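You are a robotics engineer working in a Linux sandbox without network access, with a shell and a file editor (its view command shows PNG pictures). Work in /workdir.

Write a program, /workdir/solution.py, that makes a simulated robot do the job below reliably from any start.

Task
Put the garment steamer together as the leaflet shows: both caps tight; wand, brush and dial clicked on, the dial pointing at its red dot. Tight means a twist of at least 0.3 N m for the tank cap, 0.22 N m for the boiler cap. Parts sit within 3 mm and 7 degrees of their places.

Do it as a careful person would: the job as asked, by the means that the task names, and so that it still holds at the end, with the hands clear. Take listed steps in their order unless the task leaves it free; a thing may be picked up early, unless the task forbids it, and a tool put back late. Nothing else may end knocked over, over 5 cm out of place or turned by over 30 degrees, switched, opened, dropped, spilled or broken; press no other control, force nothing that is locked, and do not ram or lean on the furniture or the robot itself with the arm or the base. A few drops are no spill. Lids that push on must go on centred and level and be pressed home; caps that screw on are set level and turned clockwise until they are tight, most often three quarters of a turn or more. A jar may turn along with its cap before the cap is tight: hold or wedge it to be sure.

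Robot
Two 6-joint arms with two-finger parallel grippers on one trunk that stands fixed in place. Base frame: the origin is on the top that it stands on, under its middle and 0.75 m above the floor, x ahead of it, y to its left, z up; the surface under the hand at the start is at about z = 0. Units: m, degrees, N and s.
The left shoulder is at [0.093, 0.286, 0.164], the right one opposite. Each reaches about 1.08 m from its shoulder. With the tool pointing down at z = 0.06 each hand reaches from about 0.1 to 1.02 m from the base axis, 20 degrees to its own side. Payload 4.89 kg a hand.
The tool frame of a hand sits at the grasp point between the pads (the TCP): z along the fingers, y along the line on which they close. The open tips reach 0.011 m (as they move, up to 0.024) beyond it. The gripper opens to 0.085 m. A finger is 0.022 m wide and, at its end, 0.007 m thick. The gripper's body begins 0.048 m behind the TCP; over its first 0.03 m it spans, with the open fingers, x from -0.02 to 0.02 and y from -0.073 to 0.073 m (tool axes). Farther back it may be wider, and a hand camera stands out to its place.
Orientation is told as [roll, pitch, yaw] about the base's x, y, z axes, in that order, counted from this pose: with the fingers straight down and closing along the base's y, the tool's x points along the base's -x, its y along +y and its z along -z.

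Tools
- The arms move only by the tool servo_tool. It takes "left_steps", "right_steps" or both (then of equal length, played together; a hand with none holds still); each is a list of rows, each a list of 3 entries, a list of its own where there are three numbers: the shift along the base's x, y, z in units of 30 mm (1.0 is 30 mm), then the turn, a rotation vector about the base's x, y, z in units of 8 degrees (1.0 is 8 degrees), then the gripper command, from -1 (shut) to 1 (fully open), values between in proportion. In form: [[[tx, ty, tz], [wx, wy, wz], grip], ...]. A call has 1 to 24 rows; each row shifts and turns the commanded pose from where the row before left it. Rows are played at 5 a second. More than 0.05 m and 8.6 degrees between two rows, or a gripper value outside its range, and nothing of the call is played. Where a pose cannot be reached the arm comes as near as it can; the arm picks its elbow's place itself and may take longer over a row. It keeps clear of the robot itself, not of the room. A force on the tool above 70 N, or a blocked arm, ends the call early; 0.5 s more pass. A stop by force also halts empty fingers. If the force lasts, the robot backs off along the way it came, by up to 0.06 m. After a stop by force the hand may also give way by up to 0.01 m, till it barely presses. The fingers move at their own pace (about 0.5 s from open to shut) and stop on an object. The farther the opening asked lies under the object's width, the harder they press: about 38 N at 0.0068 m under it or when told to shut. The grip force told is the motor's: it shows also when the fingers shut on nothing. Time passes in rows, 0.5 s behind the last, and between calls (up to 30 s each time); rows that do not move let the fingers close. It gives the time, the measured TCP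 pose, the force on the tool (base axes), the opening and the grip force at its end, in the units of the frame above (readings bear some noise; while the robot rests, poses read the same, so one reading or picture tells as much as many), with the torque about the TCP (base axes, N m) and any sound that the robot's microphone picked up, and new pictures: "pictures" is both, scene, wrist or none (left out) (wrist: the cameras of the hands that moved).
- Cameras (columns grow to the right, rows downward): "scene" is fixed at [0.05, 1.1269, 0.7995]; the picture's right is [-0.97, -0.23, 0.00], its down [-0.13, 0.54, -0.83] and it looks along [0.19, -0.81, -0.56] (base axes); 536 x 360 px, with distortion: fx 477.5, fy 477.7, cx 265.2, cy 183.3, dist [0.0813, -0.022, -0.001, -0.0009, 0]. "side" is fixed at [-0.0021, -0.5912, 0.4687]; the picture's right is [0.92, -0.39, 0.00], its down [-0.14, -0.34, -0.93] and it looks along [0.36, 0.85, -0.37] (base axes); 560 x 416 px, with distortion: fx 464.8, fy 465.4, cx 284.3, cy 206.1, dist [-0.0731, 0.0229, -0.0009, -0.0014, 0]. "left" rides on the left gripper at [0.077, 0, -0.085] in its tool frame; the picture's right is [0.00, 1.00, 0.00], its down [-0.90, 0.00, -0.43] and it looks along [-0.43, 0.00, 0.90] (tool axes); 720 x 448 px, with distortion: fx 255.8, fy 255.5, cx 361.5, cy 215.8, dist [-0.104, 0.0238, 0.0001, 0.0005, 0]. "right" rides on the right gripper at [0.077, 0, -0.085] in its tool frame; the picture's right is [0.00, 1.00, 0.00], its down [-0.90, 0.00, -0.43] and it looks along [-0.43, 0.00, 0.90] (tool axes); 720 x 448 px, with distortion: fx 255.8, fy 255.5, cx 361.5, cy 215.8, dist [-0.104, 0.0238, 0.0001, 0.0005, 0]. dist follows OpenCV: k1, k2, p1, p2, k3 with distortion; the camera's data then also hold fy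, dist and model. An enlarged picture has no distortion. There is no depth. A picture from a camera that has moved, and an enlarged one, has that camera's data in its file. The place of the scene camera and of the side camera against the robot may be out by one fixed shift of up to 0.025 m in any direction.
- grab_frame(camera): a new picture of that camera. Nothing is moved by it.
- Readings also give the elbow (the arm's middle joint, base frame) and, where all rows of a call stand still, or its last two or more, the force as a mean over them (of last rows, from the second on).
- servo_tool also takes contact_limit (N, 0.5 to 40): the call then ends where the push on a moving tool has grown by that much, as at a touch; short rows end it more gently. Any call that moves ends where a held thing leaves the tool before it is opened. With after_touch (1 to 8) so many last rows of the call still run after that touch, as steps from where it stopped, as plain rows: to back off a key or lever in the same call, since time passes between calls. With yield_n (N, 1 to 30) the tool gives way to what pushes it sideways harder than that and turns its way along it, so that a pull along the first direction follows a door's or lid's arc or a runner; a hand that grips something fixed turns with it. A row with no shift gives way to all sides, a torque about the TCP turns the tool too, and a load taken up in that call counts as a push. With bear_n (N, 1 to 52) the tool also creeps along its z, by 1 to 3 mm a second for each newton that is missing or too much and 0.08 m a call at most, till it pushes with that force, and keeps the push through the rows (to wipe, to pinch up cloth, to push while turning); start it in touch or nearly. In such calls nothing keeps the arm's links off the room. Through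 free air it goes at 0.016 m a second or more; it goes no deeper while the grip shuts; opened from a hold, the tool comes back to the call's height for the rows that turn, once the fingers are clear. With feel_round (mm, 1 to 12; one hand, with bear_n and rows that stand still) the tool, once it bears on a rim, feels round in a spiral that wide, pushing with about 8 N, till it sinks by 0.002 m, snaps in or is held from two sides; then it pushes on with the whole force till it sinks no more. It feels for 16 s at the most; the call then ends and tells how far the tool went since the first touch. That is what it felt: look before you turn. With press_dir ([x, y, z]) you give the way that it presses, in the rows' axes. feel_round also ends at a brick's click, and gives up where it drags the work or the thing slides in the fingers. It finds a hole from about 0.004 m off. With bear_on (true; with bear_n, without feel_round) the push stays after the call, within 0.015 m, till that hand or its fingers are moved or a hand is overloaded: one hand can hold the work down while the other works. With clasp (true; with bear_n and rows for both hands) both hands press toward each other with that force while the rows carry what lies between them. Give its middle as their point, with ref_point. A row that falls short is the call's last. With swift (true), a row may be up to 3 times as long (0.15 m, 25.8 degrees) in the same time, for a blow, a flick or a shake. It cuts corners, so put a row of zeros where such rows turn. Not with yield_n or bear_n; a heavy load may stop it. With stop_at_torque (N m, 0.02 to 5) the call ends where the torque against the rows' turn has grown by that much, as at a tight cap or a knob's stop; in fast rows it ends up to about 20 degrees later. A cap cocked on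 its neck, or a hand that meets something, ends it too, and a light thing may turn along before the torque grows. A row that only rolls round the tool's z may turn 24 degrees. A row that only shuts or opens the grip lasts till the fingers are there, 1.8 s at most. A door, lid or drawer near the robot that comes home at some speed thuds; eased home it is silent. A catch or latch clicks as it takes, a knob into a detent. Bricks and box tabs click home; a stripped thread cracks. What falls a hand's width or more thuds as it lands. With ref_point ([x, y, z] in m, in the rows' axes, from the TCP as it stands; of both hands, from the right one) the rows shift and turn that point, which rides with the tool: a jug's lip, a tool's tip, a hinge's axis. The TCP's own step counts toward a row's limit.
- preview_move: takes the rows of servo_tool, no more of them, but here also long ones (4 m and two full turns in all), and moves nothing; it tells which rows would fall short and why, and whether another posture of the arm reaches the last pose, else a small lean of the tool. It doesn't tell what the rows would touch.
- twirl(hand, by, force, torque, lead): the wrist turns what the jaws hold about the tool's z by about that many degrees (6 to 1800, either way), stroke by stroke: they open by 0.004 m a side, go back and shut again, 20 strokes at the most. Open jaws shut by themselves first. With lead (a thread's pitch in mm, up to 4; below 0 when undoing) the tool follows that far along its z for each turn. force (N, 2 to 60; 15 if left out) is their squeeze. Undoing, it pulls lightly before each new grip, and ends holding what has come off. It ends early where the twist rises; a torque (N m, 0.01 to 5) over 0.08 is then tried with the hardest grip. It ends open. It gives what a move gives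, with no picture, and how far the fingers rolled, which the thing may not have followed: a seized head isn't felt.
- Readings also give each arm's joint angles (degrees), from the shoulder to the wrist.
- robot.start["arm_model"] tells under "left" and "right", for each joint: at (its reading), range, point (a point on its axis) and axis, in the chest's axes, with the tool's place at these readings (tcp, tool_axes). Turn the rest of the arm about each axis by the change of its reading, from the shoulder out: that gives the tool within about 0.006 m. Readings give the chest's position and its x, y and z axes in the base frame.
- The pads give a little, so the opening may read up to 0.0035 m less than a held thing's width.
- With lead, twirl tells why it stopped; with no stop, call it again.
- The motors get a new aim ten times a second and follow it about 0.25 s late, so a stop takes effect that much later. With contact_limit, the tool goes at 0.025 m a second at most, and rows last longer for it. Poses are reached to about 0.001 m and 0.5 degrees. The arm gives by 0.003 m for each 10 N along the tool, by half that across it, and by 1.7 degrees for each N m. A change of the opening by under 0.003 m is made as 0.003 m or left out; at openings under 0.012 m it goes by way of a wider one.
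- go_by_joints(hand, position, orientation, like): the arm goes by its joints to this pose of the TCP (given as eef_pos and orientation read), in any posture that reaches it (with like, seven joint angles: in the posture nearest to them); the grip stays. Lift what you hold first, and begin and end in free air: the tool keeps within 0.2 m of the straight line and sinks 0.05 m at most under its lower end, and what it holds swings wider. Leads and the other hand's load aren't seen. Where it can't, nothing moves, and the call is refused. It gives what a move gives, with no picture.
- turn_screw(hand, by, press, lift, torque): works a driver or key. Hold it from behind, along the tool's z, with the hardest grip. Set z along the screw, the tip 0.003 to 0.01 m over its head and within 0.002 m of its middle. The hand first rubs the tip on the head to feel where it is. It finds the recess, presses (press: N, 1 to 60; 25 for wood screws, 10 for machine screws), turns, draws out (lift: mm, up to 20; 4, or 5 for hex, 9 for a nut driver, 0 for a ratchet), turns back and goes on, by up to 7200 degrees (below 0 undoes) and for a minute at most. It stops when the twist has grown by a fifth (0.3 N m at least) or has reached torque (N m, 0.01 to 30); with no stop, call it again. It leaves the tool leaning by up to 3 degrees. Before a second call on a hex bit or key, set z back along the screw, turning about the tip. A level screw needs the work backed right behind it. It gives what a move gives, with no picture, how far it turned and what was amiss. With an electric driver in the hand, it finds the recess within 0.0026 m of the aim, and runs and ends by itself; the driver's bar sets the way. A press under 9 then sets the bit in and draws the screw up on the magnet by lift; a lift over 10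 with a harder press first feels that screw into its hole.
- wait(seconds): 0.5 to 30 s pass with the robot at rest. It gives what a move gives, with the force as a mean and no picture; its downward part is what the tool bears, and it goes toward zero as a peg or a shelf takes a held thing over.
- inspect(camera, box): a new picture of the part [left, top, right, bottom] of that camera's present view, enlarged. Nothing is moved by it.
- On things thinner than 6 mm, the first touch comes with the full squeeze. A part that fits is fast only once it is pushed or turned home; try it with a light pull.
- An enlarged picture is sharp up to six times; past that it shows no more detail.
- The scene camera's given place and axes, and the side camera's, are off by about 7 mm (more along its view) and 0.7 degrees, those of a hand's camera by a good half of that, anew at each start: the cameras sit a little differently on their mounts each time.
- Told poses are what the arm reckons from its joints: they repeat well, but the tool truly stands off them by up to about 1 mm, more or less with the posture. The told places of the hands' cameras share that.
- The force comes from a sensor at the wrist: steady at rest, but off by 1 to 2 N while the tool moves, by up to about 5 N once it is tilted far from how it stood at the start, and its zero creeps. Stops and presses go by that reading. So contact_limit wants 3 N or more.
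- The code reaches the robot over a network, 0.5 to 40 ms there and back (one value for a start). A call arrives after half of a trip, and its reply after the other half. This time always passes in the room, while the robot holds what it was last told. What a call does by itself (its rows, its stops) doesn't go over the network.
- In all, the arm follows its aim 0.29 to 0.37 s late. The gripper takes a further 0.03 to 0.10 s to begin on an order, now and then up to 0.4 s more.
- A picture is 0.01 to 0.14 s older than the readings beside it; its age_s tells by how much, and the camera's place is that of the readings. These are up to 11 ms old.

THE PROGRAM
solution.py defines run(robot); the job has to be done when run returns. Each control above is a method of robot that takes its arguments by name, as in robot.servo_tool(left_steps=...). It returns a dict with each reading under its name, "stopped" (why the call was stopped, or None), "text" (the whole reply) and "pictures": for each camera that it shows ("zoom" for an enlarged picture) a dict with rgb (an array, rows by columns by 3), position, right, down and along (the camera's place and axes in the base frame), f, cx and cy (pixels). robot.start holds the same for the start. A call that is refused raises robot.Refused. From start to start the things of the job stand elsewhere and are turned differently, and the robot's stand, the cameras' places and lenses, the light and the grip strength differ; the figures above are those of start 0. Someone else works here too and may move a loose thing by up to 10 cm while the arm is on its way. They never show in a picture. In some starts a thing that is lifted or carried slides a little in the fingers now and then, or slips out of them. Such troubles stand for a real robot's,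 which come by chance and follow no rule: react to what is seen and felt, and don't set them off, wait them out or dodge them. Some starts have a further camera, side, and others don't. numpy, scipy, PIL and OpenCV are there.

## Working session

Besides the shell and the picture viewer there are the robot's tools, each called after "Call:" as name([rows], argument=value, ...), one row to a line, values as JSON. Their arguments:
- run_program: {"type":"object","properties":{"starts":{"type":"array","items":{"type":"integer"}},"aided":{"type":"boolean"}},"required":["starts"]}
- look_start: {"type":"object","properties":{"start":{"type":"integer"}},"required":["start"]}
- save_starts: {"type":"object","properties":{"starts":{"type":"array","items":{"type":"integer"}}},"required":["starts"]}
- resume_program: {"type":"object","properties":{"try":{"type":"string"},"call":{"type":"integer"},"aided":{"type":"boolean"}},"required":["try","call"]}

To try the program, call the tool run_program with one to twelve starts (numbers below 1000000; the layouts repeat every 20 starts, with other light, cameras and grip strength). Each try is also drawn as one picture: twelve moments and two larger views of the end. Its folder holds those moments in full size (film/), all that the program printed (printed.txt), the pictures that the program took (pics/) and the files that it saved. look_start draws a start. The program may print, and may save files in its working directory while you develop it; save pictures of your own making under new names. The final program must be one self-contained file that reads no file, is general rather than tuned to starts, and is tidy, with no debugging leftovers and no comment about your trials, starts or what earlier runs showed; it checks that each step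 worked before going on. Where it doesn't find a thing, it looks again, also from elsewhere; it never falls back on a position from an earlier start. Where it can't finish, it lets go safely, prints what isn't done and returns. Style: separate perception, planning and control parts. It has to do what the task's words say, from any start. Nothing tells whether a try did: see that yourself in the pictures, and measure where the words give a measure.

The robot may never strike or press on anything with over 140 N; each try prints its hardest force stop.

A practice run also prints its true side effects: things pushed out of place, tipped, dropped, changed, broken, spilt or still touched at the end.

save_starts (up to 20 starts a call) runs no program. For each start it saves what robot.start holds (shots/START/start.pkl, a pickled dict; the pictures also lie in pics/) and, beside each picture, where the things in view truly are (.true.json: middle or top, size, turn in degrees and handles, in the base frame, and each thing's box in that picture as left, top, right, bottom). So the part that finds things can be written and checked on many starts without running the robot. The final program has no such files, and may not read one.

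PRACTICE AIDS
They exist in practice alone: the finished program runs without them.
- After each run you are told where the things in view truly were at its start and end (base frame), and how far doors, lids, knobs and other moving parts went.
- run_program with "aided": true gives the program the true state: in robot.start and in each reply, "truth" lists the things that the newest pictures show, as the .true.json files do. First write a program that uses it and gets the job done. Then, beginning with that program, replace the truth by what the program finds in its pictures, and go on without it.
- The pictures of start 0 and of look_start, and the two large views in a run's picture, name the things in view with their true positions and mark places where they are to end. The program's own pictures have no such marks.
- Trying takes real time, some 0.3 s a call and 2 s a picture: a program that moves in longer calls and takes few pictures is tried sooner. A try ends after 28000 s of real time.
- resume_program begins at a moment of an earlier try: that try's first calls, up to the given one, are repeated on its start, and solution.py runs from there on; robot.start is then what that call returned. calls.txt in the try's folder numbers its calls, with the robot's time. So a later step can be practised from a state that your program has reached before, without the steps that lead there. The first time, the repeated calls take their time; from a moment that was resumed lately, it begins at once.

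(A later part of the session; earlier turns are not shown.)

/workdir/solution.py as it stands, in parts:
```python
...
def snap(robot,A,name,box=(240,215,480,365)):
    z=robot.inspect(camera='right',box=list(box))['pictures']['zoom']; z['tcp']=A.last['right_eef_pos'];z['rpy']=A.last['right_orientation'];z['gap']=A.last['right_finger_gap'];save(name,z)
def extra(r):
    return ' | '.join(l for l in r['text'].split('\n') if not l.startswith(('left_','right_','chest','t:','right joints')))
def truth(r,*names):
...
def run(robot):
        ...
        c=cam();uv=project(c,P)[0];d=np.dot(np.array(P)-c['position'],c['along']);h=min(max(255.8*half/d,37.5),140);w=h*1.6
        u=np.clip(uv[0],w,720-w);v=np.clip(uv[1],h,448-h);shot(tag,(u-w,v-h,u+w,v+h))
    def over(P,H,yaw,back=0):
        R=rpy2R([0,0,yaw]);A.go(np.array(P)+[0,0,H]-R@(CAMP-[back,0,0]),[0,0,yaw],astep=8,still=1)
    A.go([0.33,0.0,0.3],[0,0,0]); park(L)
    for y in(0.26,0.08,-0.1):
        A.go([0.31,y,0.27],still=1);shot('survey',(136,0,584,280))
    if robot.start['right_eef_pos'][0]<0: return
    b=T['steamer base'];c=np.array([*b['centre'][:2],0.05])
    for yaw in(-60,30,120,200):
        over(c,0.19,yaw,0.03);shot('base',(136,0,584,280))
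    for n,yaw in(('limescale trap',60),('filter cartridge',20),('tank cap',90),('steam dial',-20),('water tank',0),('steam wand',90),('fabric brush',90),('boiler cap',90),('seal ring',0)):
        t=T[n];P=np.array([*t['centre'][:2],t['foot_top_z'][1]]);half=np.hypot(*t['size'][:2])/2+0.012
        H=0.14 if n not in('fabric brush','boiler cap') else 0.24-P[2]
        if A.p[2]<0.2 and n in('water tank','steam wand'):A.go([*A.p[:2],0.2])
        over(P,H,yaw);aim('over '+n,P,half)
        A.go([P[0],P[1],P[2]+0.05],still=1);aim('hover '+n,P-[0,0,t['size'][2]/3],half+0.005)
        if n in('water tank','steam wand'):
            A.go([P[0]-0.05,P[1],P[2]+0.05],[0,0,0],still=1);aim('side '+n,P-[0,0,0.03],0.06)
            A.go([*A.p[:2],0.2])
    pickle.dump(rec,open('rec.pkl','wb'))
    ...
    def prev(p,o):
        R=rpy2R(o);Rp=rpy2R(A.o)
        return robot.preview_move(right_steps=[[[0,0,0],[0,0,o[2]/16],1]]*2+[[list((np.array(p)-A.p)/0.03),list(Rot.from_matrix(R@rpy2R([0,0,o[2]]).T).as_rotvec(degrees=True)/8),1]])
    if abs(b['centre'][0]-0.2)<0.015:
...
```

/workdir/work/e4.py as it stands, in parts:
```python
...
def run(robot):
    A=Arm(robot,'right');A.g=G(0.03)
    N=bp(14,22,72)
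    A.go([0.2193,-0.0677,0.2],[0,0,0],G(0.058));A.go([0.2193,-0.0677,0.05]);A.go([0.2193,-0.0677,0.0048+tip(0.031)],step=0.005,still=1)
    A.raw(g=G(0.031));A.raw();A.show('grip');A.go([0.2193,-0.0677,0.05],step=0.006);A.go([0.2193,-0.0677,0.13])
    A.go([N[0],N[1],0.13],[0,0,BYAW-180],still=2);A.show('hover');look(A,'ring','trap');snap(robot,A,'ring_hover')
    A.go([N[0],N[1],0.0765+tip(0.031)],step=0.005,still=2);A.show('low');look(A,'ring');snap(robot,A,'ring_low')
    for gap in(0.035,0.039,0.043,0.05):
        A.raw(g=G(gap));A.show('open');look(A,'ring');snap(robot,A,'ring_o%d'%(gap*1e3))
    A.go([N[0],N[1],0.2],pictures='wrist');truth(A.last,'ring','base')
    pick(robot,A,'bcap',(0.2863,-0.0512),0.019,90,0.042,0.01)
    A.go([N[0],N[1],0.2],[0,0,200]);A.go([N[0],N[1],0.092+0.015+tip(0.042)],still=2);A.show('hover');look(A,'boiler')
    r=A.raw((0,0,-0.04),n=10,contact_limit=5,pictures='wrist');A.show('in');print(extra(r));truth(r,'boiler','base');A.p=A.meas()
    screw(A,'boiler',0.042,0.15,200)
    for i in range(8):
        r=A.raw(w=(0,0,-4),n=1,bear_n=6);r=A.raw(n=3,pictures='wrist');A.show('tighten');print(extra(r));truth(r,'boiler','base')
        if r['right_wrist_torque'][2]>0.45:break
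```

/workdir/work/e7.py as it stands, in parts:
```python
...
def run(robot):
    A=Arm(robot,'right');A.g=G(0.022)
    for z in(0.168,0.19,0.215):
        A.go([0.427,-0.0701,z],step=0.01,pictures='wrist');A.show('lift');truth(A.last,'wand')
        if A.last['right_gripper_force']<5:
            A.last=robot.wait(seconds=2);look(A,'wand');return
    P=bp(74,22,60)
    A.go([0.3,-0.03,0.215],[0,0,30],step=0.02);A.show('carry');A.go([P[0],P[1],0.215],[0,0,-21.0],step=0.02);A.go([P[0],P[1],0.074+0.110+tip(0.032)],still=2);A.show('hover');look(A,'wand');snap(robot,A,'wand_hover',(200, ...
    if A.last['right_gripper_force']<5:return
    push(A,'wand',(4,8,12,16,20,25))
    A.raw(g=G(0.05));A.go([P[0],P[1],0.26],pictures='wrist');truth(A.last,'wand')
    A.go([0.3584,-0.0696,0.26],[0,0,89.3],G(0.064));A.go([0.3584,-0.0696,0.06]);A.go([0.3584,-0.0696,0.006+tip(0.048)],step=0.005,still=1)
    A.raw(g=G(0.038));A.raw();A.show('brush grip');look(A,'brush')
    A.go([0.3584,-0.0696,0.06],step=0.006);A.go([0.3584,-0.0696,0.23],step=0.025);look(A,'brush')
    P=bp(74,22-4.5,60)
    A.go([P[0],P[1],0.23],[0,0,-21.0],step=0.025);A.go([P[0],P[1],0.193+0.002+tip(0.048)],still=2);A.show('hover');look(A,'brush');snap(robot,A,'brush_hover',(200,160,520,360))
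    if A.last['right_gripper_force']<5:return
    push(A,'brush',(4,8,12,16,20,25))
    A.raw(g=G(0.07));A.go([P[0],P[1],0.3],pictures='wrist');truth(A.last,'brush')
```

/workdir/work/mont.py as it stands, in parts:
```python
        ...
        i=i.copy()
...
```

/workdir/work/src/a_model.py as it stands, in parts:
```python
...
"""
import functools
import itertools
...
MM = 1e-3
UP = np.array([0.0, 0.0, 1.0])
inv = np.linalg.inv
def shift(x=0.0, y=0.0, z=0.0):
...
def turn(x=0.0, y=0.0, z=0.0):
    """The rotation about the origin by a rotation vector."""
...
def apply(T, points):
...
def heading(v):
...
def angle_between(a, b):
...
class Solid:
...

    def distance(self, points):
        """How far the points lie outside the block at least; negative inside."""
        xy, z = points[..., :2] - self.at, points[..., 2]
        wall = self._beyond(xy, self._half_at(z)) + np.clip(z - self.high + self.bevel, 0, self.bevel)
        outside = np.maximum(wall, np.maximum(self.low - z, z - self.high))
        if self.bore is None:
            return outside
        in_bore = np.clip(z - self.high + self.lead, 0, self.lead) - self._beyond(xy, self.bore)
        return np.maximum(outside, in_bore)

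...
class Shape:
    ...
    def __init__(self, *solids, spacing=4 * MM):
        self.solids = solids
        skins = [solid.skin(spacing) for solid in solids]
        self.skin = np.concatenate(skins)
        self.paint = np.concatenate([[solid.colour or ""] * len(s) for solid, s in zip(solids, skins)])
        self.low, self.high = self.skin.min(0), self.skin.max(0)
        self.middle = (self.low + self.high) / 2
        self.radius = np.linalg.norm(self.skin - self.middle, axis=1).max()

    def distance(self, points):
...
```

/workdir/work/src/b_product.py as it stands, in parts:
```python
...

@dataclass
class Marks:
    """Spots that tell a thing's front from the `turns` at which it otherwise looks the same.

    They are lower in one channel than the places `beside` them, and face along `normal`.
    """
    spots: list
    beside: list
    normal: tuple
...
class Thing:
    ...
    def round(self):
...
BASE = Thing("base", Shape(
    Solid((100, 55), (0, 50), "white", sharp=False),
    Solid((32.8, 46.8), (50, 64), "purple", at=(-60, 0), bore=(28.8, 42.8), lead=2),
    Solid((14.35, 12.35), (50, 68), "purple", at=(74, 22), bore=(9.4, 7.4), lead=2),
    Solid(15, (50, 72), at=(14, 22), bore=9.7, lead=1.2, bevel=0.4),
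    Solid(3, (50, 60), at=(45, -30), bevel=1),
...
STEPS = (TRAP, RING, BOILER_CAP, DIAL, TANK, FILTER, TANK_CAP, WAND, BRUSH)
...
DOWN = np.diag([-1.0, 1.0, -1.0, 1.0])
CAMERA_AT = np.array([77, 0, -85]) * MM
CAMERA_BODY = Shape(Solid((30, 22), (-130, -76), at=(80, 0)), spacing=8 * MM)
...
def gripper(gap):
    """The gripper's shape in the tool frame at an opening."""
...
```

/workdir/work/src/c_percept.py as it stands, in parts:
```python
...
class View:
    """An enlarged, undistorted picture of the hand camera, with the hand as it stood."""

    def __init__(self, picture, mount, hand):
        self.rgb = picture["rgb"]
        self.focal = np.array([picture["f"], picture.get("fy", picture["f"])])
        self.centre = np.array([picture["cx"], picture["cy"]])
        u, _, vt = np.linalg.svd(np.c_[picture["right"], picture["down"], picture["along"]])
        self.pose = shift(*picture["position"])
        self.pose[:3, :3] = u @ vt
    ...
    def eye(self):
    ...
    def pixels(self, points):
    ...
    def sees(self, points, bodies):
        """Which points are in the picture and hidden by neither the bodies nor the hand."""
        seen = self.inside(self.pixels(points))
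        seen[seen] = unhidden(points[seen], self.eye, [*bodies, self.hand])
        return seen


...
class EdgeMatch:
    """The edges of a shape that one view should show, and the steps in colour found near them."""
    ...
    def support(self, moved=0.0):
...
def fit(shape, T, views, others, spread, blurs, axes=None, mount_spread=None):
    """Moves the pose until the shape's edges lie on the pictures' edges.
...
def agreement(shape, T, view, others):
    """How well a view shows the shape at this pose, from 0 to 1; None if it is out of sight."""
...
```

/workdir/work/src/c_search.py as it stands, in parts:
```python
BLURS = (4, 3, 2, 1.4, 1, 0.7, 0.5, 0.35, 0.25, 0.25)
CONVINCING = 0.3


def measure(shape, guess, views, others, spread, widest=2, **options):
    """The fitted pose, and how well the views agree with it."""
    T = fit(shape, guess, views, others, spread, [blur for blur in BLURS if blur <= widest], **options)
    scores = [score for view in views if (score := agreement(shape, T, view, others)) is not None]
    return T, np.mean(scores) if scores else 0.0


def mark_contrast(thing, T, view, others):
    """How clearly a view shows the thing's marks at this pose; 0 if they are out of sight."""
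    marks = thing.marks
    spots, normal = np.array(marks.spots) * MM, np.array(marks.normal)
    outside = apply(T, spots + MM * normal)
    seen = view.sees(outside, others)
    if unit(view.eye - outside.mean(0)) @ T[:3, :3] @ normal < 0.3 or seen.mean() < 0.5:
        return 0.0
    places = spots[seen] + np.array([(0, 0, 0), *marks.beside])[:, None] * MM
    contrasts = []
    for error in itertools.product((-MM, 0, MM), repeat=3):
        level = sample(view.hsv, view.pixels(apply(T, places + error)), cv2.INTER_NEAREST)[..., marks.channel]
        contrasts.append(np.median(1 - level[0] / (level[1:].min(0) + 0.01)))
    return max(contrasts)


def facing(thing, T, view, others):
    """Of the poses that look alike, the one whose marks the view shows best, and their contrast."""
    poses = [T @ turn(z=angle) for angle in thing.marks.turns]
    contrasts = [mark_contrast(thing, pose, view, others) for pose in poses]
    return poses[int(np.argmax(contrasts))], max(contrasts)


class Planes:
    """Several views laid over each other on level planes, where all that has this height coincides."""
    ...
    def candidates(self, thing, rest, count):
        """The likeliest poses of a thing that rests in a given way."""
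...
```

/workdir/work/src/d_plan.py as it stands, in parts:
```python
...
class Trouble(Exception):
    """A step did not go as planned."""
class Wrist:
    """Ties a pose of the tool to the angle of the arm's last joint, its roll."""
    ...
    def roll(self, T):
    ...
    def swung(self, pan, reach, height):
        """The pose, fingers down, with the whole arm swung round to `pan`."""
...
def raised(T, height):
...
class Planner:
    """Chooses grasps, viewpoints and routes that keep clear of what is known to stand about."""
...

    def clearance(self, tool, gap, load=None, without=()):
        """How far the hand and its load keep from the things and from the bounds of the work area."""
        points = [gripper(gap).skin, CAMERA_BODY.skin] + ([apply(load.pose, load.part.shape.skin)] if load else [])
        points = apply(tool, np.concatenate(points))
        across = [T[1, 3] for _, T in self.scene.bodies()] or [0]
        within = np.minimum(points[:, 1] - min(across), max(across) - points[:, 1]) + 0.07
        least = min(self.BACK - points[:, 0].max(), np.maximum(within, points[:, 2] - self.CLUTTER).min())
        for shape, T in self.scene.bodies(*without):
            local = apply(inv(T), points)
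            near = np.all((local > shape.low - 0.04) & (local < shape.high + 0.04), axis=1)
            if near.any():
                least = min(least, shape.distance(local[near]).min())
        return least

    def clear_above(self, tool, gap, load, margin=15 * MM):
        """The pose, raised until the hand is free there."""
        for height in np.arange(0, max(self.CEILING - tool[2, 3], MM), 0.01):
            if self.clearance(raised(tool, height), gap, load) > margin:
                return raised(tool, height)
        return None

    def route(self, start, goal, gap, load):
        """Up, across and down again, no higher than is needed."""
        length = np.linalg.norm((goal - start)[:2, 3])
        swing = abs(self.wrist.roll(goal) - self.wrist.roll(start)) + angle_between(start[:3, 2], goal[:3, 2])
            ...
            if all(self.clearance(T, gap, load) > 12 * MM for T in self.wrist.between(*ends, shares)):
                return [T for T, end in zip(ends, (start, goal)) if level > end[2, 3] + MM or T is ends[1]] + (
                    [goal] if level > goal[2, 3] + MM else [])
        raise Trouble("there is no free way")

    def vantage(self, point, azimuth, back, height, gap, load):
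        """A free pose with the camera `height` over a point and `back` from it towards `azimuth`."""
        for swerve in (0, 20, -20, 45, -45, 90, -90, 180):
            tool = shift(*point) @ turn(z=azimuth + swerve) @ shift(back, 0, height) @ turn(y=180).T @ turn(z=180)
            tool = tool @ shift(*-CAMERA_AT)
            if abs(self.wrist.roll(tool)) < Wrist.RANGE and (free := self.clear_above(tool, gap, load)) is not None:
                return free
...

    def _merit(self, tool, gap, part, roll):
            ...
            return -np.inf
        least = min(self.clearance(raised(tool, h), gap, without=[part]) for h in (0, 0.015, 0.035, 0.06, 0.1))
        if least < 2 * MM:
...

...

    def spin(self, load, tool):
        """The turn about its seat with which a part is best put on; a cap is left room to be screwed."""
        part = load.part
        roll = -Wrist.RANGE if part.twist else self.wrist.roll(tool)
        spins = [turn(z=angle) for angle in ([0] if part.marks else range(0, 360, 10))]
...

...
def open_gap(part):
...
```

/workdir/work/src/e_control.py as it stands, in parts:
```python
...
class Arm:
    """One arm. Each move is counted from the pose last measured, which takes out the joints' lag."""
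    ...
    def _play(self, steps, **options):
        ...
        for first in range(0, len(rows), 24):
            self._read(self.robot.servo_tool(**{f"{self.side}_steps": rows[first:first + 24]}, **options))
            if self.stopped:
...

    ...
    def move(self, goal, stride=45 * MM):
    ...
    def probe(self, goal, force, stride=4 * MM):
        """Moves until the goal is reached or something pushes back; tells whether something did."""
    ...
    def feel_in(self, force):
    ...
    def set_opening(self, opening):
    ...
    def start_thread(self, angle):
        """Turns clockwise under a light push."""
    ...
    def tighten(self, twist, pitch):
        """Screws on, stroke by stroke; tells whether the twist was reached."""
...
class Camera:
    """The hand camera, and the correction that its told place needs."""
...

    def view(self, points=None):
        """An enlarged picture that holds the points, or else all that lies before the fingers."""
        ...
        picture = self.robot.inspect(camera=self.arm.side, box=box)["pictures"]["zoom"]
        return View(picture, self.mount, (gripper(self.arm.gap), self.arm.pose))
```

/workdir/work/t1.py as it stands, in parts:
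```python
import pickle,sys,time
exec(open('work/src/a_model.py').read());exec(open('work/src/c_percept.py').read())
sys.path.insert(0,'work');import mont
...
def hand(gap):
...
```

```bash
cd /workdir; python3 - <<'E'
import re
p='work/src/d_plan.py';s=open(p).read()
s=s.replace('''            tool = shift(*point) @ turn(z=azimuth + swerve) @ shift(back, 0, height) @ turn(y=180).T @ turn(z=180)
            tool = tool @ shift(*-CAMERA_AT)
''','''            tool = shift(*point) @ turn(z=azimuth + swerve) @ shift(back, 0, height) @ turn(x=180) @ shift(*-CAMERA_AT)
''')
s=s.replace('''                return [T for T, end in zip(ends, (start, goal)) if level > end[2, 3] + MM or T is ends[1]] + (
                    [goal] if level > goal[2, 3] + MM else [])
''','''                return [end for end, T in zip(ends, (start, goal)) if level > T[2, 3] + MM] + [goal]
''')
open(p,'w').write(s)
p='work/src/c_search.py';s=open(p).read()
s=s.replace('''    """The fitted pose, and how well the views agree with it."""
    T = fit(shape, guess, views, others, spread, [blur for blur in BLURS if blur <= widest], **options)
    scores = [score for view in views if (score := agreement(shape, T, view, others)) is not None]
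    return T, np.mean(scores) if scores else 0.0
''','''    """The fitted pose, and how well each view that has it in sight agrees with it."""
    T = fit(shape, guess, views, others, spread, [blur for blur in BLURS if blur <= widest], **options)
    return T, [score for view in views if (score := agreement(shape, T, view, others)) is not None] or [0.0]
''')
s=s.replace('''CONVINCING = 0.3
''','''CONVINCING = 0.3    # agreement at which a close view confirms a pose
UNDECIDED = 0.22    # contrast between that of marks and that of a plain face
MOUNT_SPREAD = (3, 3, 3, 0.6, 0.6, 0.6)
''')
s=s.replace("at this pose; 0 if they are out of sight.","at this pose.").replace('''seen.mean() < 0.5:
        return 0.0''','''seen.mean() < 0.5:
        return UNDECIDED''')
s=s.replace('''the one whose marks the view shows best, and their contrast."""''','''the one that the marks speak for; None if the view cannot tell."""''')
s=s.replace("return poses[int(np.argmax(contrasts))], max(contrasts)","return poses[int(np.argmax(contrasts))] if np.ptp(contrasts) > 0.12 else None")
open(p,'w').write(s)
p='work/src/a_model.py';s=open(p).read()
s=s.replace("import functools","import copy\nimport functools")
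s=s.replace('''    def distance(self, points):
        return np.min(''','''    def box(self, T, margin):
        """The corners of a box round the body at pose T."""
        return apply(T, np.array(list(itertools.product(*zip(self.low - margin, self.high + margin)))))

    def distance(self, points):
        return np.min(''')
s=s.replace("        self.radius = np.linalg.norm(self.skin - self.middle, axis=1).max()\n","")
open(p,'w').write(s)
E
cat > work/src/c_scene.py <<'E'


@dataclass
class Load:
    """The part in the hand: its pose in the tool frame, and where it was taken from."""
    part: Thing
    pose: np.ndarray
    origin: np.ndarray


class Scene:
    """Where the things are believed to be, which are already fitted, and what the hand holds."""

    def __init__(self):
        self.poses, self.holders, self.fitted, self.faced, self.load = {}, {}, [], set(), None

    def bodies(self, without=None):
        things = [(thing.shape, T) for thing, T in self.poses.items() if thing is not without]
        return things + [(thing.holder, T) for thing, T in self.holders.items()]

    def seat(self, part):
        return self.poses[part.host] @ shift(*np.array(part.seat) * MM)

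    def put(self, thing, T):
        """Notes a thing's pose; what is fitted to it moves along."""
        for part in self.fitted:
            if part.host is thing:
                self.put(part, T @ inv(self.poses[thing]) @ self.poses[part])
        self.poses[thing] = T

    def forget(self, part):
        self.poses.pop(part, None)
        self.faced.discard(part)

    def misfit(self, part, T):
        """A pose against the part's seat: mm aside, mm above, and degrees askew."""
        local = inv(self.seat(part)) @ T
        askew = angle_between(local[:3, 2], UP)
        if part.marks:
            askew = max(askew, abs(heading(local[:, 0])))
        return np.hypot(*local[:2, 3]) / MM, local[2, 3] / MM, askew

    def engaged(self, part, T):
        """Whether the part has gone on as far as it does before it is fastened."""
        if part.host is not BASE and part.host not in self.fitted:
            return False
        aside, above, askew = self.misfit(part, T)
        return aside < 2.8 and -3 < above < part.loose + 2.5 and askew < 6

    def seated(self, part):
        return self.engaged(part, self.poses[part]) and self.misfit(part, self.poses[part])[1] < 2.2

    def _around(self, thing, T):
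        """The other bodies as they would stand with the thing at T."""
        trial = copy.copy(self)
        trial.poses = dict(self.poses)
        trial.put(thing, T)
        return trial.bodies(without=thing)

    def confirm(self, thing, views):
        """Measures a thing near its believed pose; tells whether the last view shows it there."""
        spread = (3, 3, 1, 0, 0, 2) if thing is BASE else (3, 3, 3, 1, 1, 3)
        T, _ = measure(thing.shape, self.poses[thing], views, self.bodies(thing), spread)
        found = (agreement(thing.shape, T, views[-1], self.bodies(thing)) or 0) > CONVINCING
        if found:
            self.put(thing, T)
        return found

    def face(self, part, view):
        """Tells the part's front from its back if the view allows."""
        T = facing(part, self.poses[part], view, self.bodies(part))
        if T is not None:
            self.poses[part] = T
            self.faced.add(part)

    def confirm_load(self, view, gap):
        """Measures how the load sits in the fingers, where it may have slid; tells whether it is seen."""
        part, tool = self.load.part, view.hand[0][1]
        squashed = tool @ np.diag([1, min(1, gap / (part.grip.width * MM)) if part.grip.soft else 1, 1, 1])
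        spread = (2, 0.4, 4, 0, 3, 2 if part.marks else 0)
        fits = [measure(part.shape, squashed @ shift(z=slide * MM) @ self.load.pose, [bare(view)], [], spread, axes=tool)
                for slide in (0, 4, 8, 13)]
        T, scores = max(fits, key=lambda entry: entry[1][0])
        if scores[0] > CONVINCING:
            self.load.pose = inv(squashed) @ T
        return scores[0] > CONVINCING

    def calibrate(self, views):
        """Fits the base and the camera's mount together; returns the mount's correction, or None."""
        told = views[0].pose
        T, scores = measure(BASE.shape, self.poses[BASE], views, [], (5, 5, 0, 0, 0, 3), 4, mount_spread=MOUNT_SPREAD)
        self.poses[BASE] = T
        return inv(told) @ views[0].pose if min(scores[-4:]) > CONVINCING else None

    def find_base(self, views):
        """Looks for the base in views whose cameras may still be a little off."""
        fits = [measure(BASE.shape, guess, [copy.copy(view) for view in views], self._around(BASE, guess),
                        (5, 5, 0, 0, 0, 3), 4, mount_spread=MOUNT_SPREAD)
                for guess in Planes(views, 3).candidates(BASE, np.eye(4), 3)]
        T, scores = max(fits, key=lambda entry: np.mean(entry[1]), default=(None, [0]))
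        if np.mean(scores) > 0.4:
            self.put(BASE, T)
        return np.mean(scores) > 0.4

    def find_parts(self, views):
        """Checks each loose part's place against the views, and looks for those that are not there."""
        loose = [part for part in STEPS if part not in self.fitted and not (self.load and self.load.part is part)]
        for part in loose:
            if part in self.poses and self._judge(part, self.poses[part], views)[0] < 0.42:
                self.forget(part)
        planes = Planes(views, 1.5)
        for part in loose:
            if part not in self.poses:
                fits = [self._judge(part, guess, views) for guess in planes.candidates(part, shift(z=3 * MM), 4)]
                score, T = max(fits, key=lambda entry: entry[0], default=(0, None))
                if score > 0.42:
                    self.poses[part] = T

    def _judge(self, part, guess, views):
        """Refines a guess and rates it; a pose inside another thing counts for nothing."""
        T, scores = measure(part.shape, guess, views, self.bodies(part), (3, 3, 3, 1, 1, 3), 3)
        points = apply(T, part.shape.skin)
        inside = any((other.shape.distance(apply(inv(pose), points)) < -2 * MM).mean() > 0.05
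                     for other, pose in self.poses.items() if other is not part)
        return (0 if inside and not self.engaged(part, T) else np.mean(scores)), T


def bare(view):
    """The view with the hand alone as what may hide things."""
    view = copy.copy(view)
    view.hand = view.hand[:1]
    return view
E
python3 - <<'E'
p='/workdir/work/src/d_plan.py';s=open(p).read()
s=s.replace('''@dataclass
class Load:
    """The part in the hand, with its pose in the tool frame."""
    part: Thing
    pose: np.ndarray


''','')
s=s.replace("def clearance(self, tool, gap, load=None, without=()):","def clearance(self, tool, gap, without=None):")
s=s.replace('''        points = [gripper(gap).skin, CAMERA_BODY.skin] + ([apply(load.pose, load.part.shape.skin)] if load else [])
''','''        points, load = [gripper(gap).skin, CAMERA_BODY.skin], self.scene.load
        if load and load.part is not without:
            points.append(apply(load.pose, load.part.shape.skin))
''')
s=s.replace("self.scene.bodies(*without)","self.scene.bodies(without)").replace("without=[part]","without=part")
s=s.replace("tool, gap, load, margin","tool, gap, margin").replace("gap, load)","gap)")
s=s.replace('''    def spin(self, load, tool):''','''    def spin(self, tool):''').replace("        part = load.part\n","        load, part = self.scene.load, self.scene.load.part\n")
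open(p,'w').write(s)
p='/workdir/work/src/c_percept.py';s=open(p).read()
s=s.replace("[*bodies, self.hand]","[*bodies, *self.hand]").replace("with the hand as it stood.","with the hand and its load as they stood.")
open(p,'w').write(s)
p='/workdir/work/src/e_control.py';s=open(p).read()
s=s.replace("def view(self, points=None):","def view(self, points, load):")
s=s.replace('''        return View(picture, self.mount, (gripper(self.arm.gap), self.arm.pose))''','''        held = [(load.part.shape, self.arm.pose @ load.pose)] if load else []
        return View(picture, self.mount, [(gripper(self.arm.gap), self.arm.pose), *held])''')
open(p,'w').write(s)
E
cat > work/src/f_job.py <<'E'


# ------------------------------------------------------------------------------------------------
# The job
# ------------------------------------------------------------------------------------------------

# Places of the TCP (x, y, yaw) from which the bench is looked over: first the middle, then further out.
STATIONS = ([(0.25, 0.26, 0), (0.38, 0.26, 0), (0.38, 0.08, 0), (0.25, 0.08, 0), (0.25, -0.1, 0), (0.38, -0.1, 0)],
            [(0.4, -0.1, 90), (0.2, -0.1, 90), (0.42, 0.08, 180), (0.25, 0.08, 180), (0.2, 0.26, -90), (0.38, 0.26, -90)])
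STATION_HEIGHT = 0.27
ATTEMPTS = 6


class Job:
    def __init__(self, robot):
        self.arm, self.idle_arm = Arm(robot, "right"), Arm(robot, "left")
        self.camera = Camera(robot, self.arm)
        self.scene = Scene()
        self.planner = Planner(self.scene, self.arm.wrist)
        self.calibrated = False

    # Getting about and looking

    def make_room(self):
        """Swings the idle arm round to the back, away from the bench."""
        self.arm.move(shift(0.33, 0, 0.3) @ DOWN)
        for pan, reach in ((15, 0.33), (65, 0.33), (115, 0.33), (165, 0.42)):
            self.idle_arm.move(self.idle_arm.wrist.swung(pan, reach, 0.36))

    def go(self, goal):
        for waypoint in self.planner.route(self.arm.pose, goal, self.arm.gap):
            self.arm.move(waypoint, 30 * MM if self.scene.load else 48 * MM)
            self.check_grip()

    def view(self, points=None):
        load = self.scene.load
        if load and points is not None:
            points = np.r_[points, load.part.shape.box(self.arm.pose @ load.pose, 4 * MM)]
        return self.camera.view(points, load)

    def look(self, points, azimuth, back=0.02, height=0.13):
        """A view of the points from above, with the camera `back` from them towards `azimuth`."""
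        top = np.r_[points.mean(0)[:2], points[:, 2].max()]
        self.go(self.planner.vantage(top, azimuth, back, height, self.arm.gap))
        return self.view(points)

    def survey(self, wanted):
        """Looks the bench over and notes where the things are, until the wanted one is among them."""
        views = []
        for stations in STATIONS:
            for x, y, yaw in stations:
                self.go(self.planner.clear_above(shift(x, y, STATION_HEIGHT) @ turn(z=yaw) @ DOWN, self.arm.gap))
                views.append(self.view())
            if wanted is BASE and not self.scene.find_base(views):
                continue
            if not self.calibrated:
                self.calibrate(views)
            self.scene.find_parts(views)
            if wanted in self.scene.poses:
                return
        raise Trouble(f"the {wanted.name} is nowhere to be seen")

    def calibrate(self, views):
        """Learns how the camera sits on the hand, from views of the base from four sides."""
        middle = apply(self.scene.poses[BASE], np.array([0, 0, 0.05]))
        around = []
        for azimuth in (120, 210, 300, 20):
            self.go(self.planner.vantage(middle, azimuth, 0.03, 0.2, self.arm.gap))
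            around.append(self.view())
        mount = self.scene.calibrate(views + around)
        if mount is None:
            raise Trouble("the base did not stay in its place")
        self.camera.mount, self.calibrated = mount, True

    def locate(self, part):
        """Measures a part from above, after a new search if it has moved. Returns the view."""
        for _ in range(3):
            if part not in self.scene.poses:
                self.survey(part)
            T = self.scene.poses[part]
            view = self.look(part.shape.box(T, 10 * MM), heading((T @ self.planner.grasp(part, self.arm.pose))[:, 0]))
            if self.scene.confirm(part, [view]):
                return view
            self.scene.forget(part)
        raise Trouble("it is not where it seemed to be")

    def find_front(self, part, overhead):
        """Tells front from back by the marks, with a look from the side if they face that way."""
        self.scene.face(part, overhead)
        sides = [self.scene.poses[part] @ turn(z=angle) for angle in (0, 180)]
        for T in sorted(sides, key=lambda T: T[0, :3] @ part.marks.normal):
            if part not in self.scene.faced:
                spots = apply(T, np.array(part.marks.spots) * MM)
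                region = np.r_[spots - 0.02, spots + 0.02]
                self.scene.face(part, self.look(region, heading(T[:3, :3] @ part.marks.normal), 0.11, 0.11))
        if part not in self.scene.faced:
            raise Trouble("its front cannot be told from its back")

    # Handling

    def take(self, part, overhead):
        scene, arm = self.scene, self.arm
        grasp = self.planner.grasp(part, arm.pose)
        arm.set_opening(open_gap(part))
        self.go(raised(scene.poses[part] @ grasp, grip_depth(part) + 10 * MM))
        if not scene.confirm(part, [overhead, self.view(part.shape.box(scene.poses[part], 6 * MM))]):
            scene.forget(part)
            raise Trouble("it has moved")
        origin = scene.poses[part]
        for height in (4 * MM, 0):
            if arm.probe(raised(origin @ grasp, height), 6, 5 * MM):
                raise Trouble("the fingers met something")
        arm.set_opening((part.grip.width - part.grip.squeeze) * MM)
        # The pads centre and square the part; along them it stays as it stood.
        error = inv(arm.pose) @ origin @ grasp
        pitch = Rotation.from_matrix(error[:3, :3]).as_rotvec(degrees=True)[1]
        scene.load = Load(part, shift(error[0, 3], 0, error[2, 3]) @ turn(y=pitch) @ inv(grasp), scene.poses.pop(part))
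        if part.holder:
            scene.holders.setdefault(part, origin)
        self.check_grip()

    def check_grip(self):
        load = self.scene.load
        if load and not load.part.grip.soft and abs(self.arm.gap / MM - load.part.grip.width) > 4:
            raise Trouble("it is not properly in the fingers")

    def insert(self, part):
        """Carries the part over its host, lines it up by sight and lowers it until it rests."""
        scene, arm = self.scene, self.arm
        arm.move(raised(arm.pose, 0.025), 10 * MM)
        for _ in range(3):
            spin = self.planner.spin(arm.pose)
            overhead = self.look(self.site(part), heading((scene.seat(part) @ spin @ inv(scene.load.pose))[:, 0]), 0)
            self.check_load(overhead)
            if scene.confirm(part.host, [overhead]):
                break
            self.survey(BASE)

        def above_seat(height):
            return scene.seat(part) @ shift(z=height * MM) @ spin @ inv(scene.load.pose)

        for attempt in range(3):
            self.go(above_seat(part.entry + 10))
            view = self.view(self.site(part))
            self.check_load(view)
            if not scene.confirm(part.host, [overhead, view]):
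                raise Trouble(f"the {part.host.name} is not where it was")
            for height in (part.entry + 7, part.entry + 4.5, part.entry + 2, -4):
                if arm.probe(above_seat(height), 10 if part.clicks else 5, 3 * MM):
                    break
            if attempt and not scene.engaged(part, arm.pose @ scene.load.pose):
                arm.feel_in(12)
            if scene.engaged(part, arm.pose @ scene.load.pose):
                return
        raise Trouble("it does not go on")

    def site(self, part):
        """Points round the place where a part meets its host."""
        reach = part.shape.high[:2].max() + 20 * MM
        corners = np.array(list(itertools.product((-reach, reach), (-reach, reach), (part.entry * MM,))))
        return apply(self.scene.seat(part), corners)

    def check_load(self, view):
        if not self.scene.confirm_load(view, self.arm.gap):
            self.scene.load.origin = None
            raise Trouble("it is not seen in the fingers")

    def fasten(self, part, fresh):
        """Screws or clicks the held part home; tells whether that was felt or heard."""
        arm = self.arm
        if part.twist:
            if fresh:
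                arm.start_thread(min(300, Wrist.RANGE - arm.wrist.roll(arm.pose)))
            return arm.tighten(part.twist + 0.15, part.pitch)
        for force in (16, 22, 28) if part.clicks else ():
            if not arm.clicked:
                arm.probe(raised(arm.pose, -14 * MM), force, 2 * MM)
        return arm.clicked or not part.clicks

    def release(self, T):
        """Opens the fingers from the part, which is left at T, and draws the hand off upwards."""
        part, self.scene.load = self.scene.load.part, None
        self.scene.poses[part] = T
        self.arm.set_opening(open_gap(part))
        self.arm.move(raised(self.arm.pose, grip_depth(part) + 14 * MM), 15 * MM)

    def let_go(self):
        """Frees the hand after trouble: what it still holds is put back where it was."""
        load, arm = self.scene.load, self.arm
        if load and load.origin is not None and arm.gap > arm.opening + 3 * MM:
            self.go(raised(load.origin @ inv(load.pose), 0.03))
            arm.probe(raised(load.origin @ inv(load.pose), -3 * MM), 5)
            self.release(arm.pose @ load.pose)
        elif load:
            self.scene.forget(load.part)
            self.scene.load = None
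            arm.set_opening(open_gap(load.part))
        arm.move(raised(arm.pose, 0.04))

    # The steps of the leaflet

    def install(self, part):
        """Fits one part and checks it by sight; raises Trouble if this attempt fails."""
        scene = self.scene
        overhead = self.locate(part)
        if part.marks:
            self.find_front(part, overhead)
        fresh = not scene.engaged(part, scene.poses[part])
        self.take(part, overhead)
        if fresh:
            self.insert(part)
        T = self.arm.pose @ scene.load.pose
        fastened = self.fasten(part, fresh)
        self.release(raised(T, scene.seat(part)[2, 3] - T[2, 3]))
        if not scene.confirm(part, [self.view(part.shape.box(scene.poses[part], 10 * MM))]):
            raise Trouble("it is not seen in its place")
        if not (fastened and scene.seated(part)):
            raise Trouble("it is not home")
        scene.fitted.append(part)

    def persist(self, step, thing):
        for _ in range(ATTEMPTS):
            try:
                return step(thing)
            except Trouble as trouble:
                print(f"{thing.name}: {trouble}")
                self.let_go()
        raise Trouble(f"gave up on the {thing.name}")

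    def run(self):
        self.make_room()
        self.persist(self.survey, BASE)
        for part in STEPS:
            self.persist(self.install, part)
            print(f"{part.name}: fitted")


def run(robot):
    job = Job(robot)
    try:
        job.run()
    except Trouble as trouble:
        print(f"Stopped: {trouble}")
    job.arm.move(raised(job.arm.pose, 0.05))
    left = [part.name for part in STEPS if part not in job.scene.fitted]
    print(f"Not done: {', '.join(left)}" if left else "The steamer is put together.")
E
cat >> work/src/d_plan.py <<'E'


def grip_depth(part):
    """How far the fingertips reach down past the part's top."""
    return part.shape.high[2] - part.grip.tips[2] * MM
E
cat > work/dbg.py <<'E'


# ---- practice-only logging ----
import pickle as _pk, time as _time, traceback as _tb
_LOG = open("log.txt", "w", buffering=1)
_S = dict(t=0, truth={}, n=0, calls=0)
_NAME = {'base': 'steamer base', 'dial': 'steam dial', 'filter': 'filter cartridge', 'wand': 'steam wand', 'brush': 'fabric brush'}
def _log(*a): print("%6.1f #%d" % (_S['t'], _S['calls']), *a, file=_LOG)
def _d(T): return '(%.1f %.1f %.1f yaw %.1f tilt %.1f)' % (*(T[:3, 3] * 1e3), heading(T[:, 0]), angle_between(T[:3, 2], UP))
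def _true(th):
    t = _S['truth'].get(_NAME.get(th.name, th.name))
    return '' if not t else 'TRUE %s yaw %s tilt %s z %s' % (t['centre'], t['yaw'], t['tilt'], t['foot_top_z'])
class _Proxy:
    def __init__(s, r): s._r = r; s.start = r.start; s.Refused = r.Refused
    def __getattr__(s, name):
        def call(**kw):
            r = getattr(s._r, name)(**kw); _S['calls'] += 1
            _S['t'] = r.get('t', _S['t'])
            if 'truth' in r and name == 'inspect': _S['truth'] = {t['name']: t for t in r['truth']}
            if name in ('servo_tool', 'twirl') and 'left_steps' not in kw:
                extra = ' | '.join(l[:110] for l in r['text'].split('\n') if l and not l.startswith(('left_', 'right_', 'chest', 't:', 'right joints', 'truth')))
                opt = {k: v for k, v in kw.items() if k != 'right_steps'}
                _log('    .', name[:5], len(kw.get('right_steps', [])), opt or '', np.round(np.array(r['right_eef_pos']) * 1e3, 1).tolist(), r['right_orientation'], 'F', r['right_ft_force'], 'Tz', r['right_wrist_torque'][2], 'gap', round(r['right_finger_gap'] * 1e3, 1), r['right_gripper_force'], extra)
            return r
        return call
def _overlay(name, shape, T, v, others):
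    im = v.rgb[:, :, ::-1].copy(); m = EdgeMatch(v, shape, T, others)
    if len(m.points) > 3:
        m.measure(T, 0.35 * MM)
        for u, g in zip(v.pixels(m.world), m.support().max(1)): cv2.circle(im, tuple(np.round(u * 16).astype(int).tolist()), 16, (0, int(255 * g), int(255 * (1 - g))), -1, cv2.LINE_AA, 4)
    _S['n'] += 1; cv2.imwrite('o%03d_%s.jpg' % (_S['n'], name.replace(' ', '_')), im); return _S['n']
def _slim(v):
    return dict(png=cv2.imencode('.jpg', v.rgb, [1, 97])[1], pose=v.pose, focal=v.focal, centre=v.centre, tool=v.hand[0][1], gap=_S['job'].arm.gap)
def _wrap(cls, name, after):
    f = getattr(cls, name)
    def g(self, *a, **k):
        before = dict(self.poses) if cls is Scene else None
        load = self.load.pose if cls is Scene and self.load else None
        r = f(self, *a, **k); after(self, r, before, load, *a); return r
    setattr(cls, name, g)
def _confirm(s, r, before, load, th, views, *a):
    T = s.poses[th]; n = _overlay(th.name, th.shape, T, views[-1], s.bodies(th))
    _log('confirm', th.name, r, _d(T), [round(float(agreement(th.shape, T, v, s.bodies(th)) or 0), 2) for v in views], 'o%d' % n, _true(th), np.round(s.misfit(th, T), 1).tolist() if th.host in s.poses and s.misfit(th, T)[0] < 10 else '')
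def _load(s, r, before, load, view, gap):
    p = s.load.part; tool = view.hand[0][1]; T = tool @ np.diag([1, min(1, gap / (p.grip.width * MM)) if p.grip.soft else 1, 1, 1]) @ s.load.pose
    n = _overlay('held ' + p.name, p.shape, T, bare(view), []); e = s.load.pose @ inv(load)
    _log('load', p.name, r, 'foot moved', np.round((s.load.pose - load)[:3, 3] * 1e3, 1).tolist(), 'rot', Rotation.from_matrix(e[:3, :3]).as_rotvec(degrees=True).round(1).tolist(), round(float(agreement(p.shape, T, bare(view), []) or 0), 2), _d(tool @ s.load.pose), 'o%d' % n, _true(p))
def _parts(s, r, before, load, views, *a):
    _S['n'] += 1; _pk.dump(dict(views=[_slim(v) for v in views], poses={t.name: T for t, T in before.items()}, fitted=[t.name for t in s.fitted]), open('survey%03d.pkl' % _S['n'], 'wb'))
    _log('survey', _S['n'], 'missing:', [p.name for p in STEPS if p not in s.poses])
    for p in STEPS:
        if p in s.poses and s.poses[p] is not before.get(p): _log('  found', p.name, _d(s.poses[p]), round(float(s._judge(p, s.poses[p], views)[0]), 2))
_wrap(Scene, 'confirm', _confirm); _wrap(Scene, 'confirm_load', _load); _wrap(Scene, 'find_parts', _parts)
_wrap(Scene, 'calibrate', lambda s, r, *a: _log('calibrate', _d(s.poses[BASE]), None if r is None else ((r[:3, 3] * 1e3).round(1).tolist(), Rotation.from_matrix(r[:3, :3]).as_rotvec(degrees=True).round(2).tolist())))
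_wrap(Scene, 'find_base', lambda s, r, *a: _log('find_base', r, _d(s.poses[BASE]) if r else ''))
_wrap(Scene, 'face', lambda s, r, b, l, p, v: _log('face', p.name, p in s.faced, _d(s.poses[p]), round(float(mark_contrast(p, s.poses[p], v, s.bodies(p))), 2)))
_init = Job.__init__
def _job_init(self, robot): _init(self, robot); _S['job'] = self
Job.__init__ = _job_init
_print = print
def print(*a, **k):
    if 'file' in k: return _print(*a, **k)
    _log('>>>', *a)
    if not str(a[0]).endswith(': fitted'): _print('%.0fs #%d' % (_S['t'], _S['calls']), *a)
_run = run
def run(robot):
    try: _run(_Proxy(robot))
    except Exception: _log(_tb.format_exc()); raise
E
cat > work/build.sh <<'E'
#!/bin/bash
cd /workdir/work/src
cat a_model.py b_product.py c_percept.py c_search.py c_scene.py d_plan.py e_control.py f_job.py > ../clean.py
if [ "$1" = clean ]; then cp ../clean.py /workdir/solution.py; else cat ../clean.py ../dbg.py > /workdir/solution.py; fi
cd /workdir; python3 -m py_compile solution.py && wc -l work/clean.py; rm -rf __pycache__
E
chmod +x work/build.sh; work/build.sh; python3 -m pyflakes work/clean.py 2>&1 | head
```

```text
1238 work/clean.py
python3.13: No module named pyflakes
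```

Call:
run_program(starts=[21,27], aided=true)

```text
start 21: the program ran to its end; ended at 11 s after 6 calls; force stops 0; side effects: none; picture: runs/015_start21/film.png
truly, at the start (base frame, m): steamer base middle [0.322, 0.104, 0.036], turned 71.0 degrees; limescale trap middle [0.245, 0.328, 0.032], turned -90.0 degrees; seal ring middle [0.221, -0.084, 0.008], turned -92.0 degrees; water tank middle [0.415, 0.3, 0.045], turned -90.0 degrees; filter cartridge middle [0.33, 0.326, 0.039], turned -90.0 degrees; boiler cap middle [0.293, -0.086, 0.022], turned -92.0 degrees; steam dial middle [0.211, 0.282, 0.012], turned -140.0 degrees; tank cap middle [0.285, 0.28, 0.02], turned -90.0 degrees; steam wand middle [0.429, -0.09, 0.072], turned -92.0 degrees; fabric brush middle [0.361, -0.088, 0.013], turned -92.0 degrees; front flap middle [0.575, 0.523, 0.379], turned to 0.0 degrees (shut 0.0, open 90.0); front flap middle [0.57, 0.533, 0.295], turned to 0.0 degrees (shut 0.0, open 90.0); front flap middle [0.569, 0.506, 0.462], turned to 0.0 degrees (shut 0.0, open 90.0); front flap middle [0.572, 0.537, 0.211], turned to 0.0 degrees (shut 0.0, open 90.0); steamer leaflet middle [0.69, 0.108, 0.3], turned -90.0 degrees; front flap middle [0.569, 0.498, 0.546], turned to 0.0 degrees (shut 0.0, open 90.0)
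truly, at the end (base frame, m): steamer base middle [0.322, 0.104, 0.036], turned 71.0 degrees; limescale trap middle [0.245, 0.328, 0.032], turned -90.0 degrees; seal ring middle [0.221, -0.084, 0.008], turned -92.0 degrees; water tank middle [0.415, 0.3, 0.045], turned -90.0 degrees; filter cartridge middle [0.33, 0.326, 0.039], turned -90.0 degrees; boiler cap middle [0.293, -0.086, 0.022], turned -92.0 degrees; steam dial middle [0.211, 0.282, 0.012], turned -140.0 degrees; tank cap middle [0.285, 0.28, 0.02], turned -90.0 degrees; steam wand middle [0.429, -0.09, 0.072], turned -92.0 degrees; fabric brush middle [0.361, -0.088, 0.013], turned -92.0 degrees; wand tray middle [0.329, -0.087, 0.011], turned -92.0 degrees; front flap middle [0.579, 0.165, 0.127], turned to 0.0 degrees (shut 0.0, open 90.0); steamer leaflet middle [0.69, 0.108, 0.3], turned -90.0 degrees; front flap middle [0.573, 0.166, 0.043], turned to 0.0 degrees (shut 0.0, open 90.0)
truly, parts that move: front flap turns from 0 (shut) to 90 (open) degrees: 0 at the start, 0 to 0 on the way, 0 at the end; front flap turns from 0 (shut) to 90 (open) degrees: 0 at the start, 0 to 0 on the way, 0 at the end; front flap turns from 0 (shut) to 90 (open) degrees: 0 at the start, 0 to 0 on the way, 0 at the end; front flap turns from 0 (shut) to 90 (open) degrees: 0 at the start, 0 to 0 on the way, 0 at the end; front flap turns from 0 (shut) to 90 (open) degrees: 0 at the start, 0 to 0 on the way, 0 at the end; front flap turns from 0 (shut) to 90 (open) degrees: 0 at the start, 0 to 0 on the way, 0 at the end; front flap turns from 0 (shut) to 90 (open) degrees: 0 at the start, 0 to 0 on the way, 0 at the end; front flap turns from 0 (shut) to 90 (open) degrees: 0 at the start, 0 to 0 on the way, 0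 at the end
10s #5 Stopped: the arm fell short of its aim
11s #6 Not done: limescale trap, seal ring, boiler cap, dial, water tank, filter, tank cap, wand, brush

start 27: the program ran to its end; ended at 12 s after 6 calls; force stops 0; side effects: none; picture: runs/015_start27/film.png
truly, at the start (base frame, m): steamer base middle [0.223, 0.058, 0.036], turned -177.0 degrees; limescale trap middle [0.245, 0.278, 0.032], turned -90.0 degrees; seal ring middle [0.223, -0.127, 0.008], turned -91.0 degrees; water tank middle [0.415, 0.25, 0.045], turned -90.0 degrees; filter cartridge middle [0.33, 0.276, 0.039], turned -90.0 degrees; boiler cap middle [0.295, -0.127, 0.022], turned -91.0 degrees; steam dial middle [0.211, 0.232, 0.012], turned -140.0 degrees; tank cap middle [0.285, 0.23, 0.02], turned -90.0 degrees; steam wand middle [0.431, -0.129, 0.072], turned -91.0 degrees; fabric brush middle [0.363, -0.128, 0.013], turned -91.0 degrees; front flap middle [0.57, 0.483, 0.295], turned to 0.0 degrees (shut 0.0, open 90.0); front flap middle [0.575, 0.473, 0.379], turned to 0.0 degrees (shut 0.0, open 90.0); front flap middle [0.572, 0.487, 0.211], turned to 0.0 degrees (shut 0.0, open 90.0); front flap middle [0.569, 0.456, 0.462], turned to 0.0 degrees (shut 0.0, open 90.0); steamer leaflet middle [0.69, 0.058, 0.3], turned -90.0 degrees; dust flap middle [0.73, -0.053, 0.132], turned to 0.0 degrees (shut 0.0, open 60.0)
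truly, at the end (base frame, m): steamer base middle [0.223, 0.058, 0.036], turned -177.0 degrees; limescale trap middle [0.245, 0.278, 0.032], turned -90.0 degrees; seal ring middle [0.223, -0.127, 0.008], turned -91.0 degrees; water tank middle [0.415, 0.25, 0.045], turned -90.0 degrees; filter cartridge middle [0.33, 0.276, 0.039], turned -90.0 degrees; boiler cap middle [0.295, -0.127, 0.022], turned -91.0 degrees; steam dial middle [0.211, 0.232, 0.012], turned -140.0 degrees; tank cap middle [0.285, 0.23, 0.02], turned -90.0 degrees; steam wand middle [0.431, -0.129, 0.072], turned -91.0 degrees; fabric brush middle [0.363, -0.128, 0.013], turned -91.0 degrees; front flap middle [0.579, 0.115, 0.127], turned to 0.0 degrees (shut 0.0, open 90.0); wand tray middle [0.331, -0.128, 0.011], turned -91.0 degrees; steamer leaflet middle [0.69, 0.058, 0.3], turned -90.0 degrees; front flap middle [0.573, 0.116, 0.043], turned to 0.0 degrees (shut 0.0, open 90.0); tank tray middle [0.325, 0.25, 0.012], turned -90.0 degrees
truly, parts that move: front flap turns from 0 (shut) to 90 (open) degrees: 0 at the start, 0 to 0 on the way, 0 at the end; front flap turns from 0 (shut) to 90 (open) degrees: 0 at the start, 0 to 0 on the way, 0 at the end; front flap turns from 0 (shut) to 90 (open) degrees: 0 at the start, 0 to 0 on the way, 0 at the end; front flap turns from 0 (shut) to 90 (open) degrees: 0 at the start, 0 to 0 on the way, 0 at the end; dust flap turns from 0 (shut) to 60 (open) degrees: 0 at the start, 0 to 0 on the way, 0 at the end; front flap turns from 0 (shut) to 90 (open) degrees: 0 at the start, 0 to 0 on the way, 0 at the end; front flap turns from 0 (shut) to 90 (open) degrees: 0 at the start, 0 to 0 on the way, 0 at the end; front flap turns from 0 (shut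) to 90 (open) degrees: 0 at the start, 0 to 0 on the way, 0 at the end
11s #5 Stopped: the arm fell short of its aim
12s #6 Not done: limescale trap, seal ring, boiler cap, dial, water tank, filter, tank cap, wand, brush
```

```bash
cd /workdir; cat runs/015_start21/calls.txt | cut -c1-300; cat runs/015_start21/log.txt; head -12 runs/014_start21/calls.txt | cut -c1-200; python3 work/mont.py work/m.png 3 560 runs/015_start21/film/{06,09,11}*.png; python3 - <<'E'
import pickle
s=pickle.load(open('shots/0/start.pkl','rb'))
print(s['arm_model']['left'])
E
```

```text
1 1.7 s servo_tool
2 3.3 s servo_tool
3 5.5 s servo_tool
4 8.6 s servo_tool
5 10.2 s servo_tool
6 11.2 s servo_tool
   1.7 #1     . servo 5  [329.7, 0.3, 300.2] [-0.2, -0.1, -0.1] F [-0.4, 0.2, 0.5] Tz -0.01 gap 85.1 0.0 
  10.2 #5 >>> Stopped: the arm fell short of its aim
  11.2 #6     . servo 2  [329.5, 0.1, 350.0] [-0.2, 0.0, 0.0] F [-0.8, -0.6, 0.2] Tz -0.01 gap 85.1 0.0 
  11.2 #6 >>> Not done: limescale trap, seal ring, boiler cap, dial, water tank, filter, tank cap, wand, brush
1 1.4 s servo_tool
2 2.5 s servo_tool
3 4.0 s servo_tool
4 5.8 s servo_tool
5 7.4 s servo_tool
6 9.0 s servo_tool
7 10.6 s servo_tool
8 11.8 s servo_tool
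9 14.0 s servo_tool
10 14.0 s inspect
11 15.8 s servo_tool
12 15.8 s inspect
{'at': [-13.8, -8.37, 0.0, 106.27, 98.04, 90.0, -13.96], 'range': [[-170.0, 170.0], [-95.0, 112.0], [0.0, 0.0], [2.0, 164.0], [-66.0, 273.0], [-170.0, 170.0], [-175.0, 175.0]], 'point': [[0.06, 0.42, 0.0], [0.0929, 0.286, 0.0], [0.0929, 0.286, 0.0], [0.0016, 0.3984, 0.4205], [0.3786, 0.4911, 0.3666], [0.4089, 0.3677, 0.3666], [0.5063, 0.3917, 0.2669]], 'axis': [[0.0, 0.0, -1.0], [-0.2386, 0.9711, 0.0], [0.0, 0.0, 0.0], [-0.2386, 0.9711, 0.0], [0.2386, -0.9711, 0.0], [0.9711, 0.2386, 0.0025], [-0.0024, -0.0006, 1.0]], 'slides': [False, False, False, False, False, False, False], 'tcp': [0.5066, 0.3918, 0.1248], 'tool_axes': [[-1.0, 0.0027, -0.0024], [0.0027, 1.0, 0.0006], [0.0024, 0.0006, -1.0]]}
```

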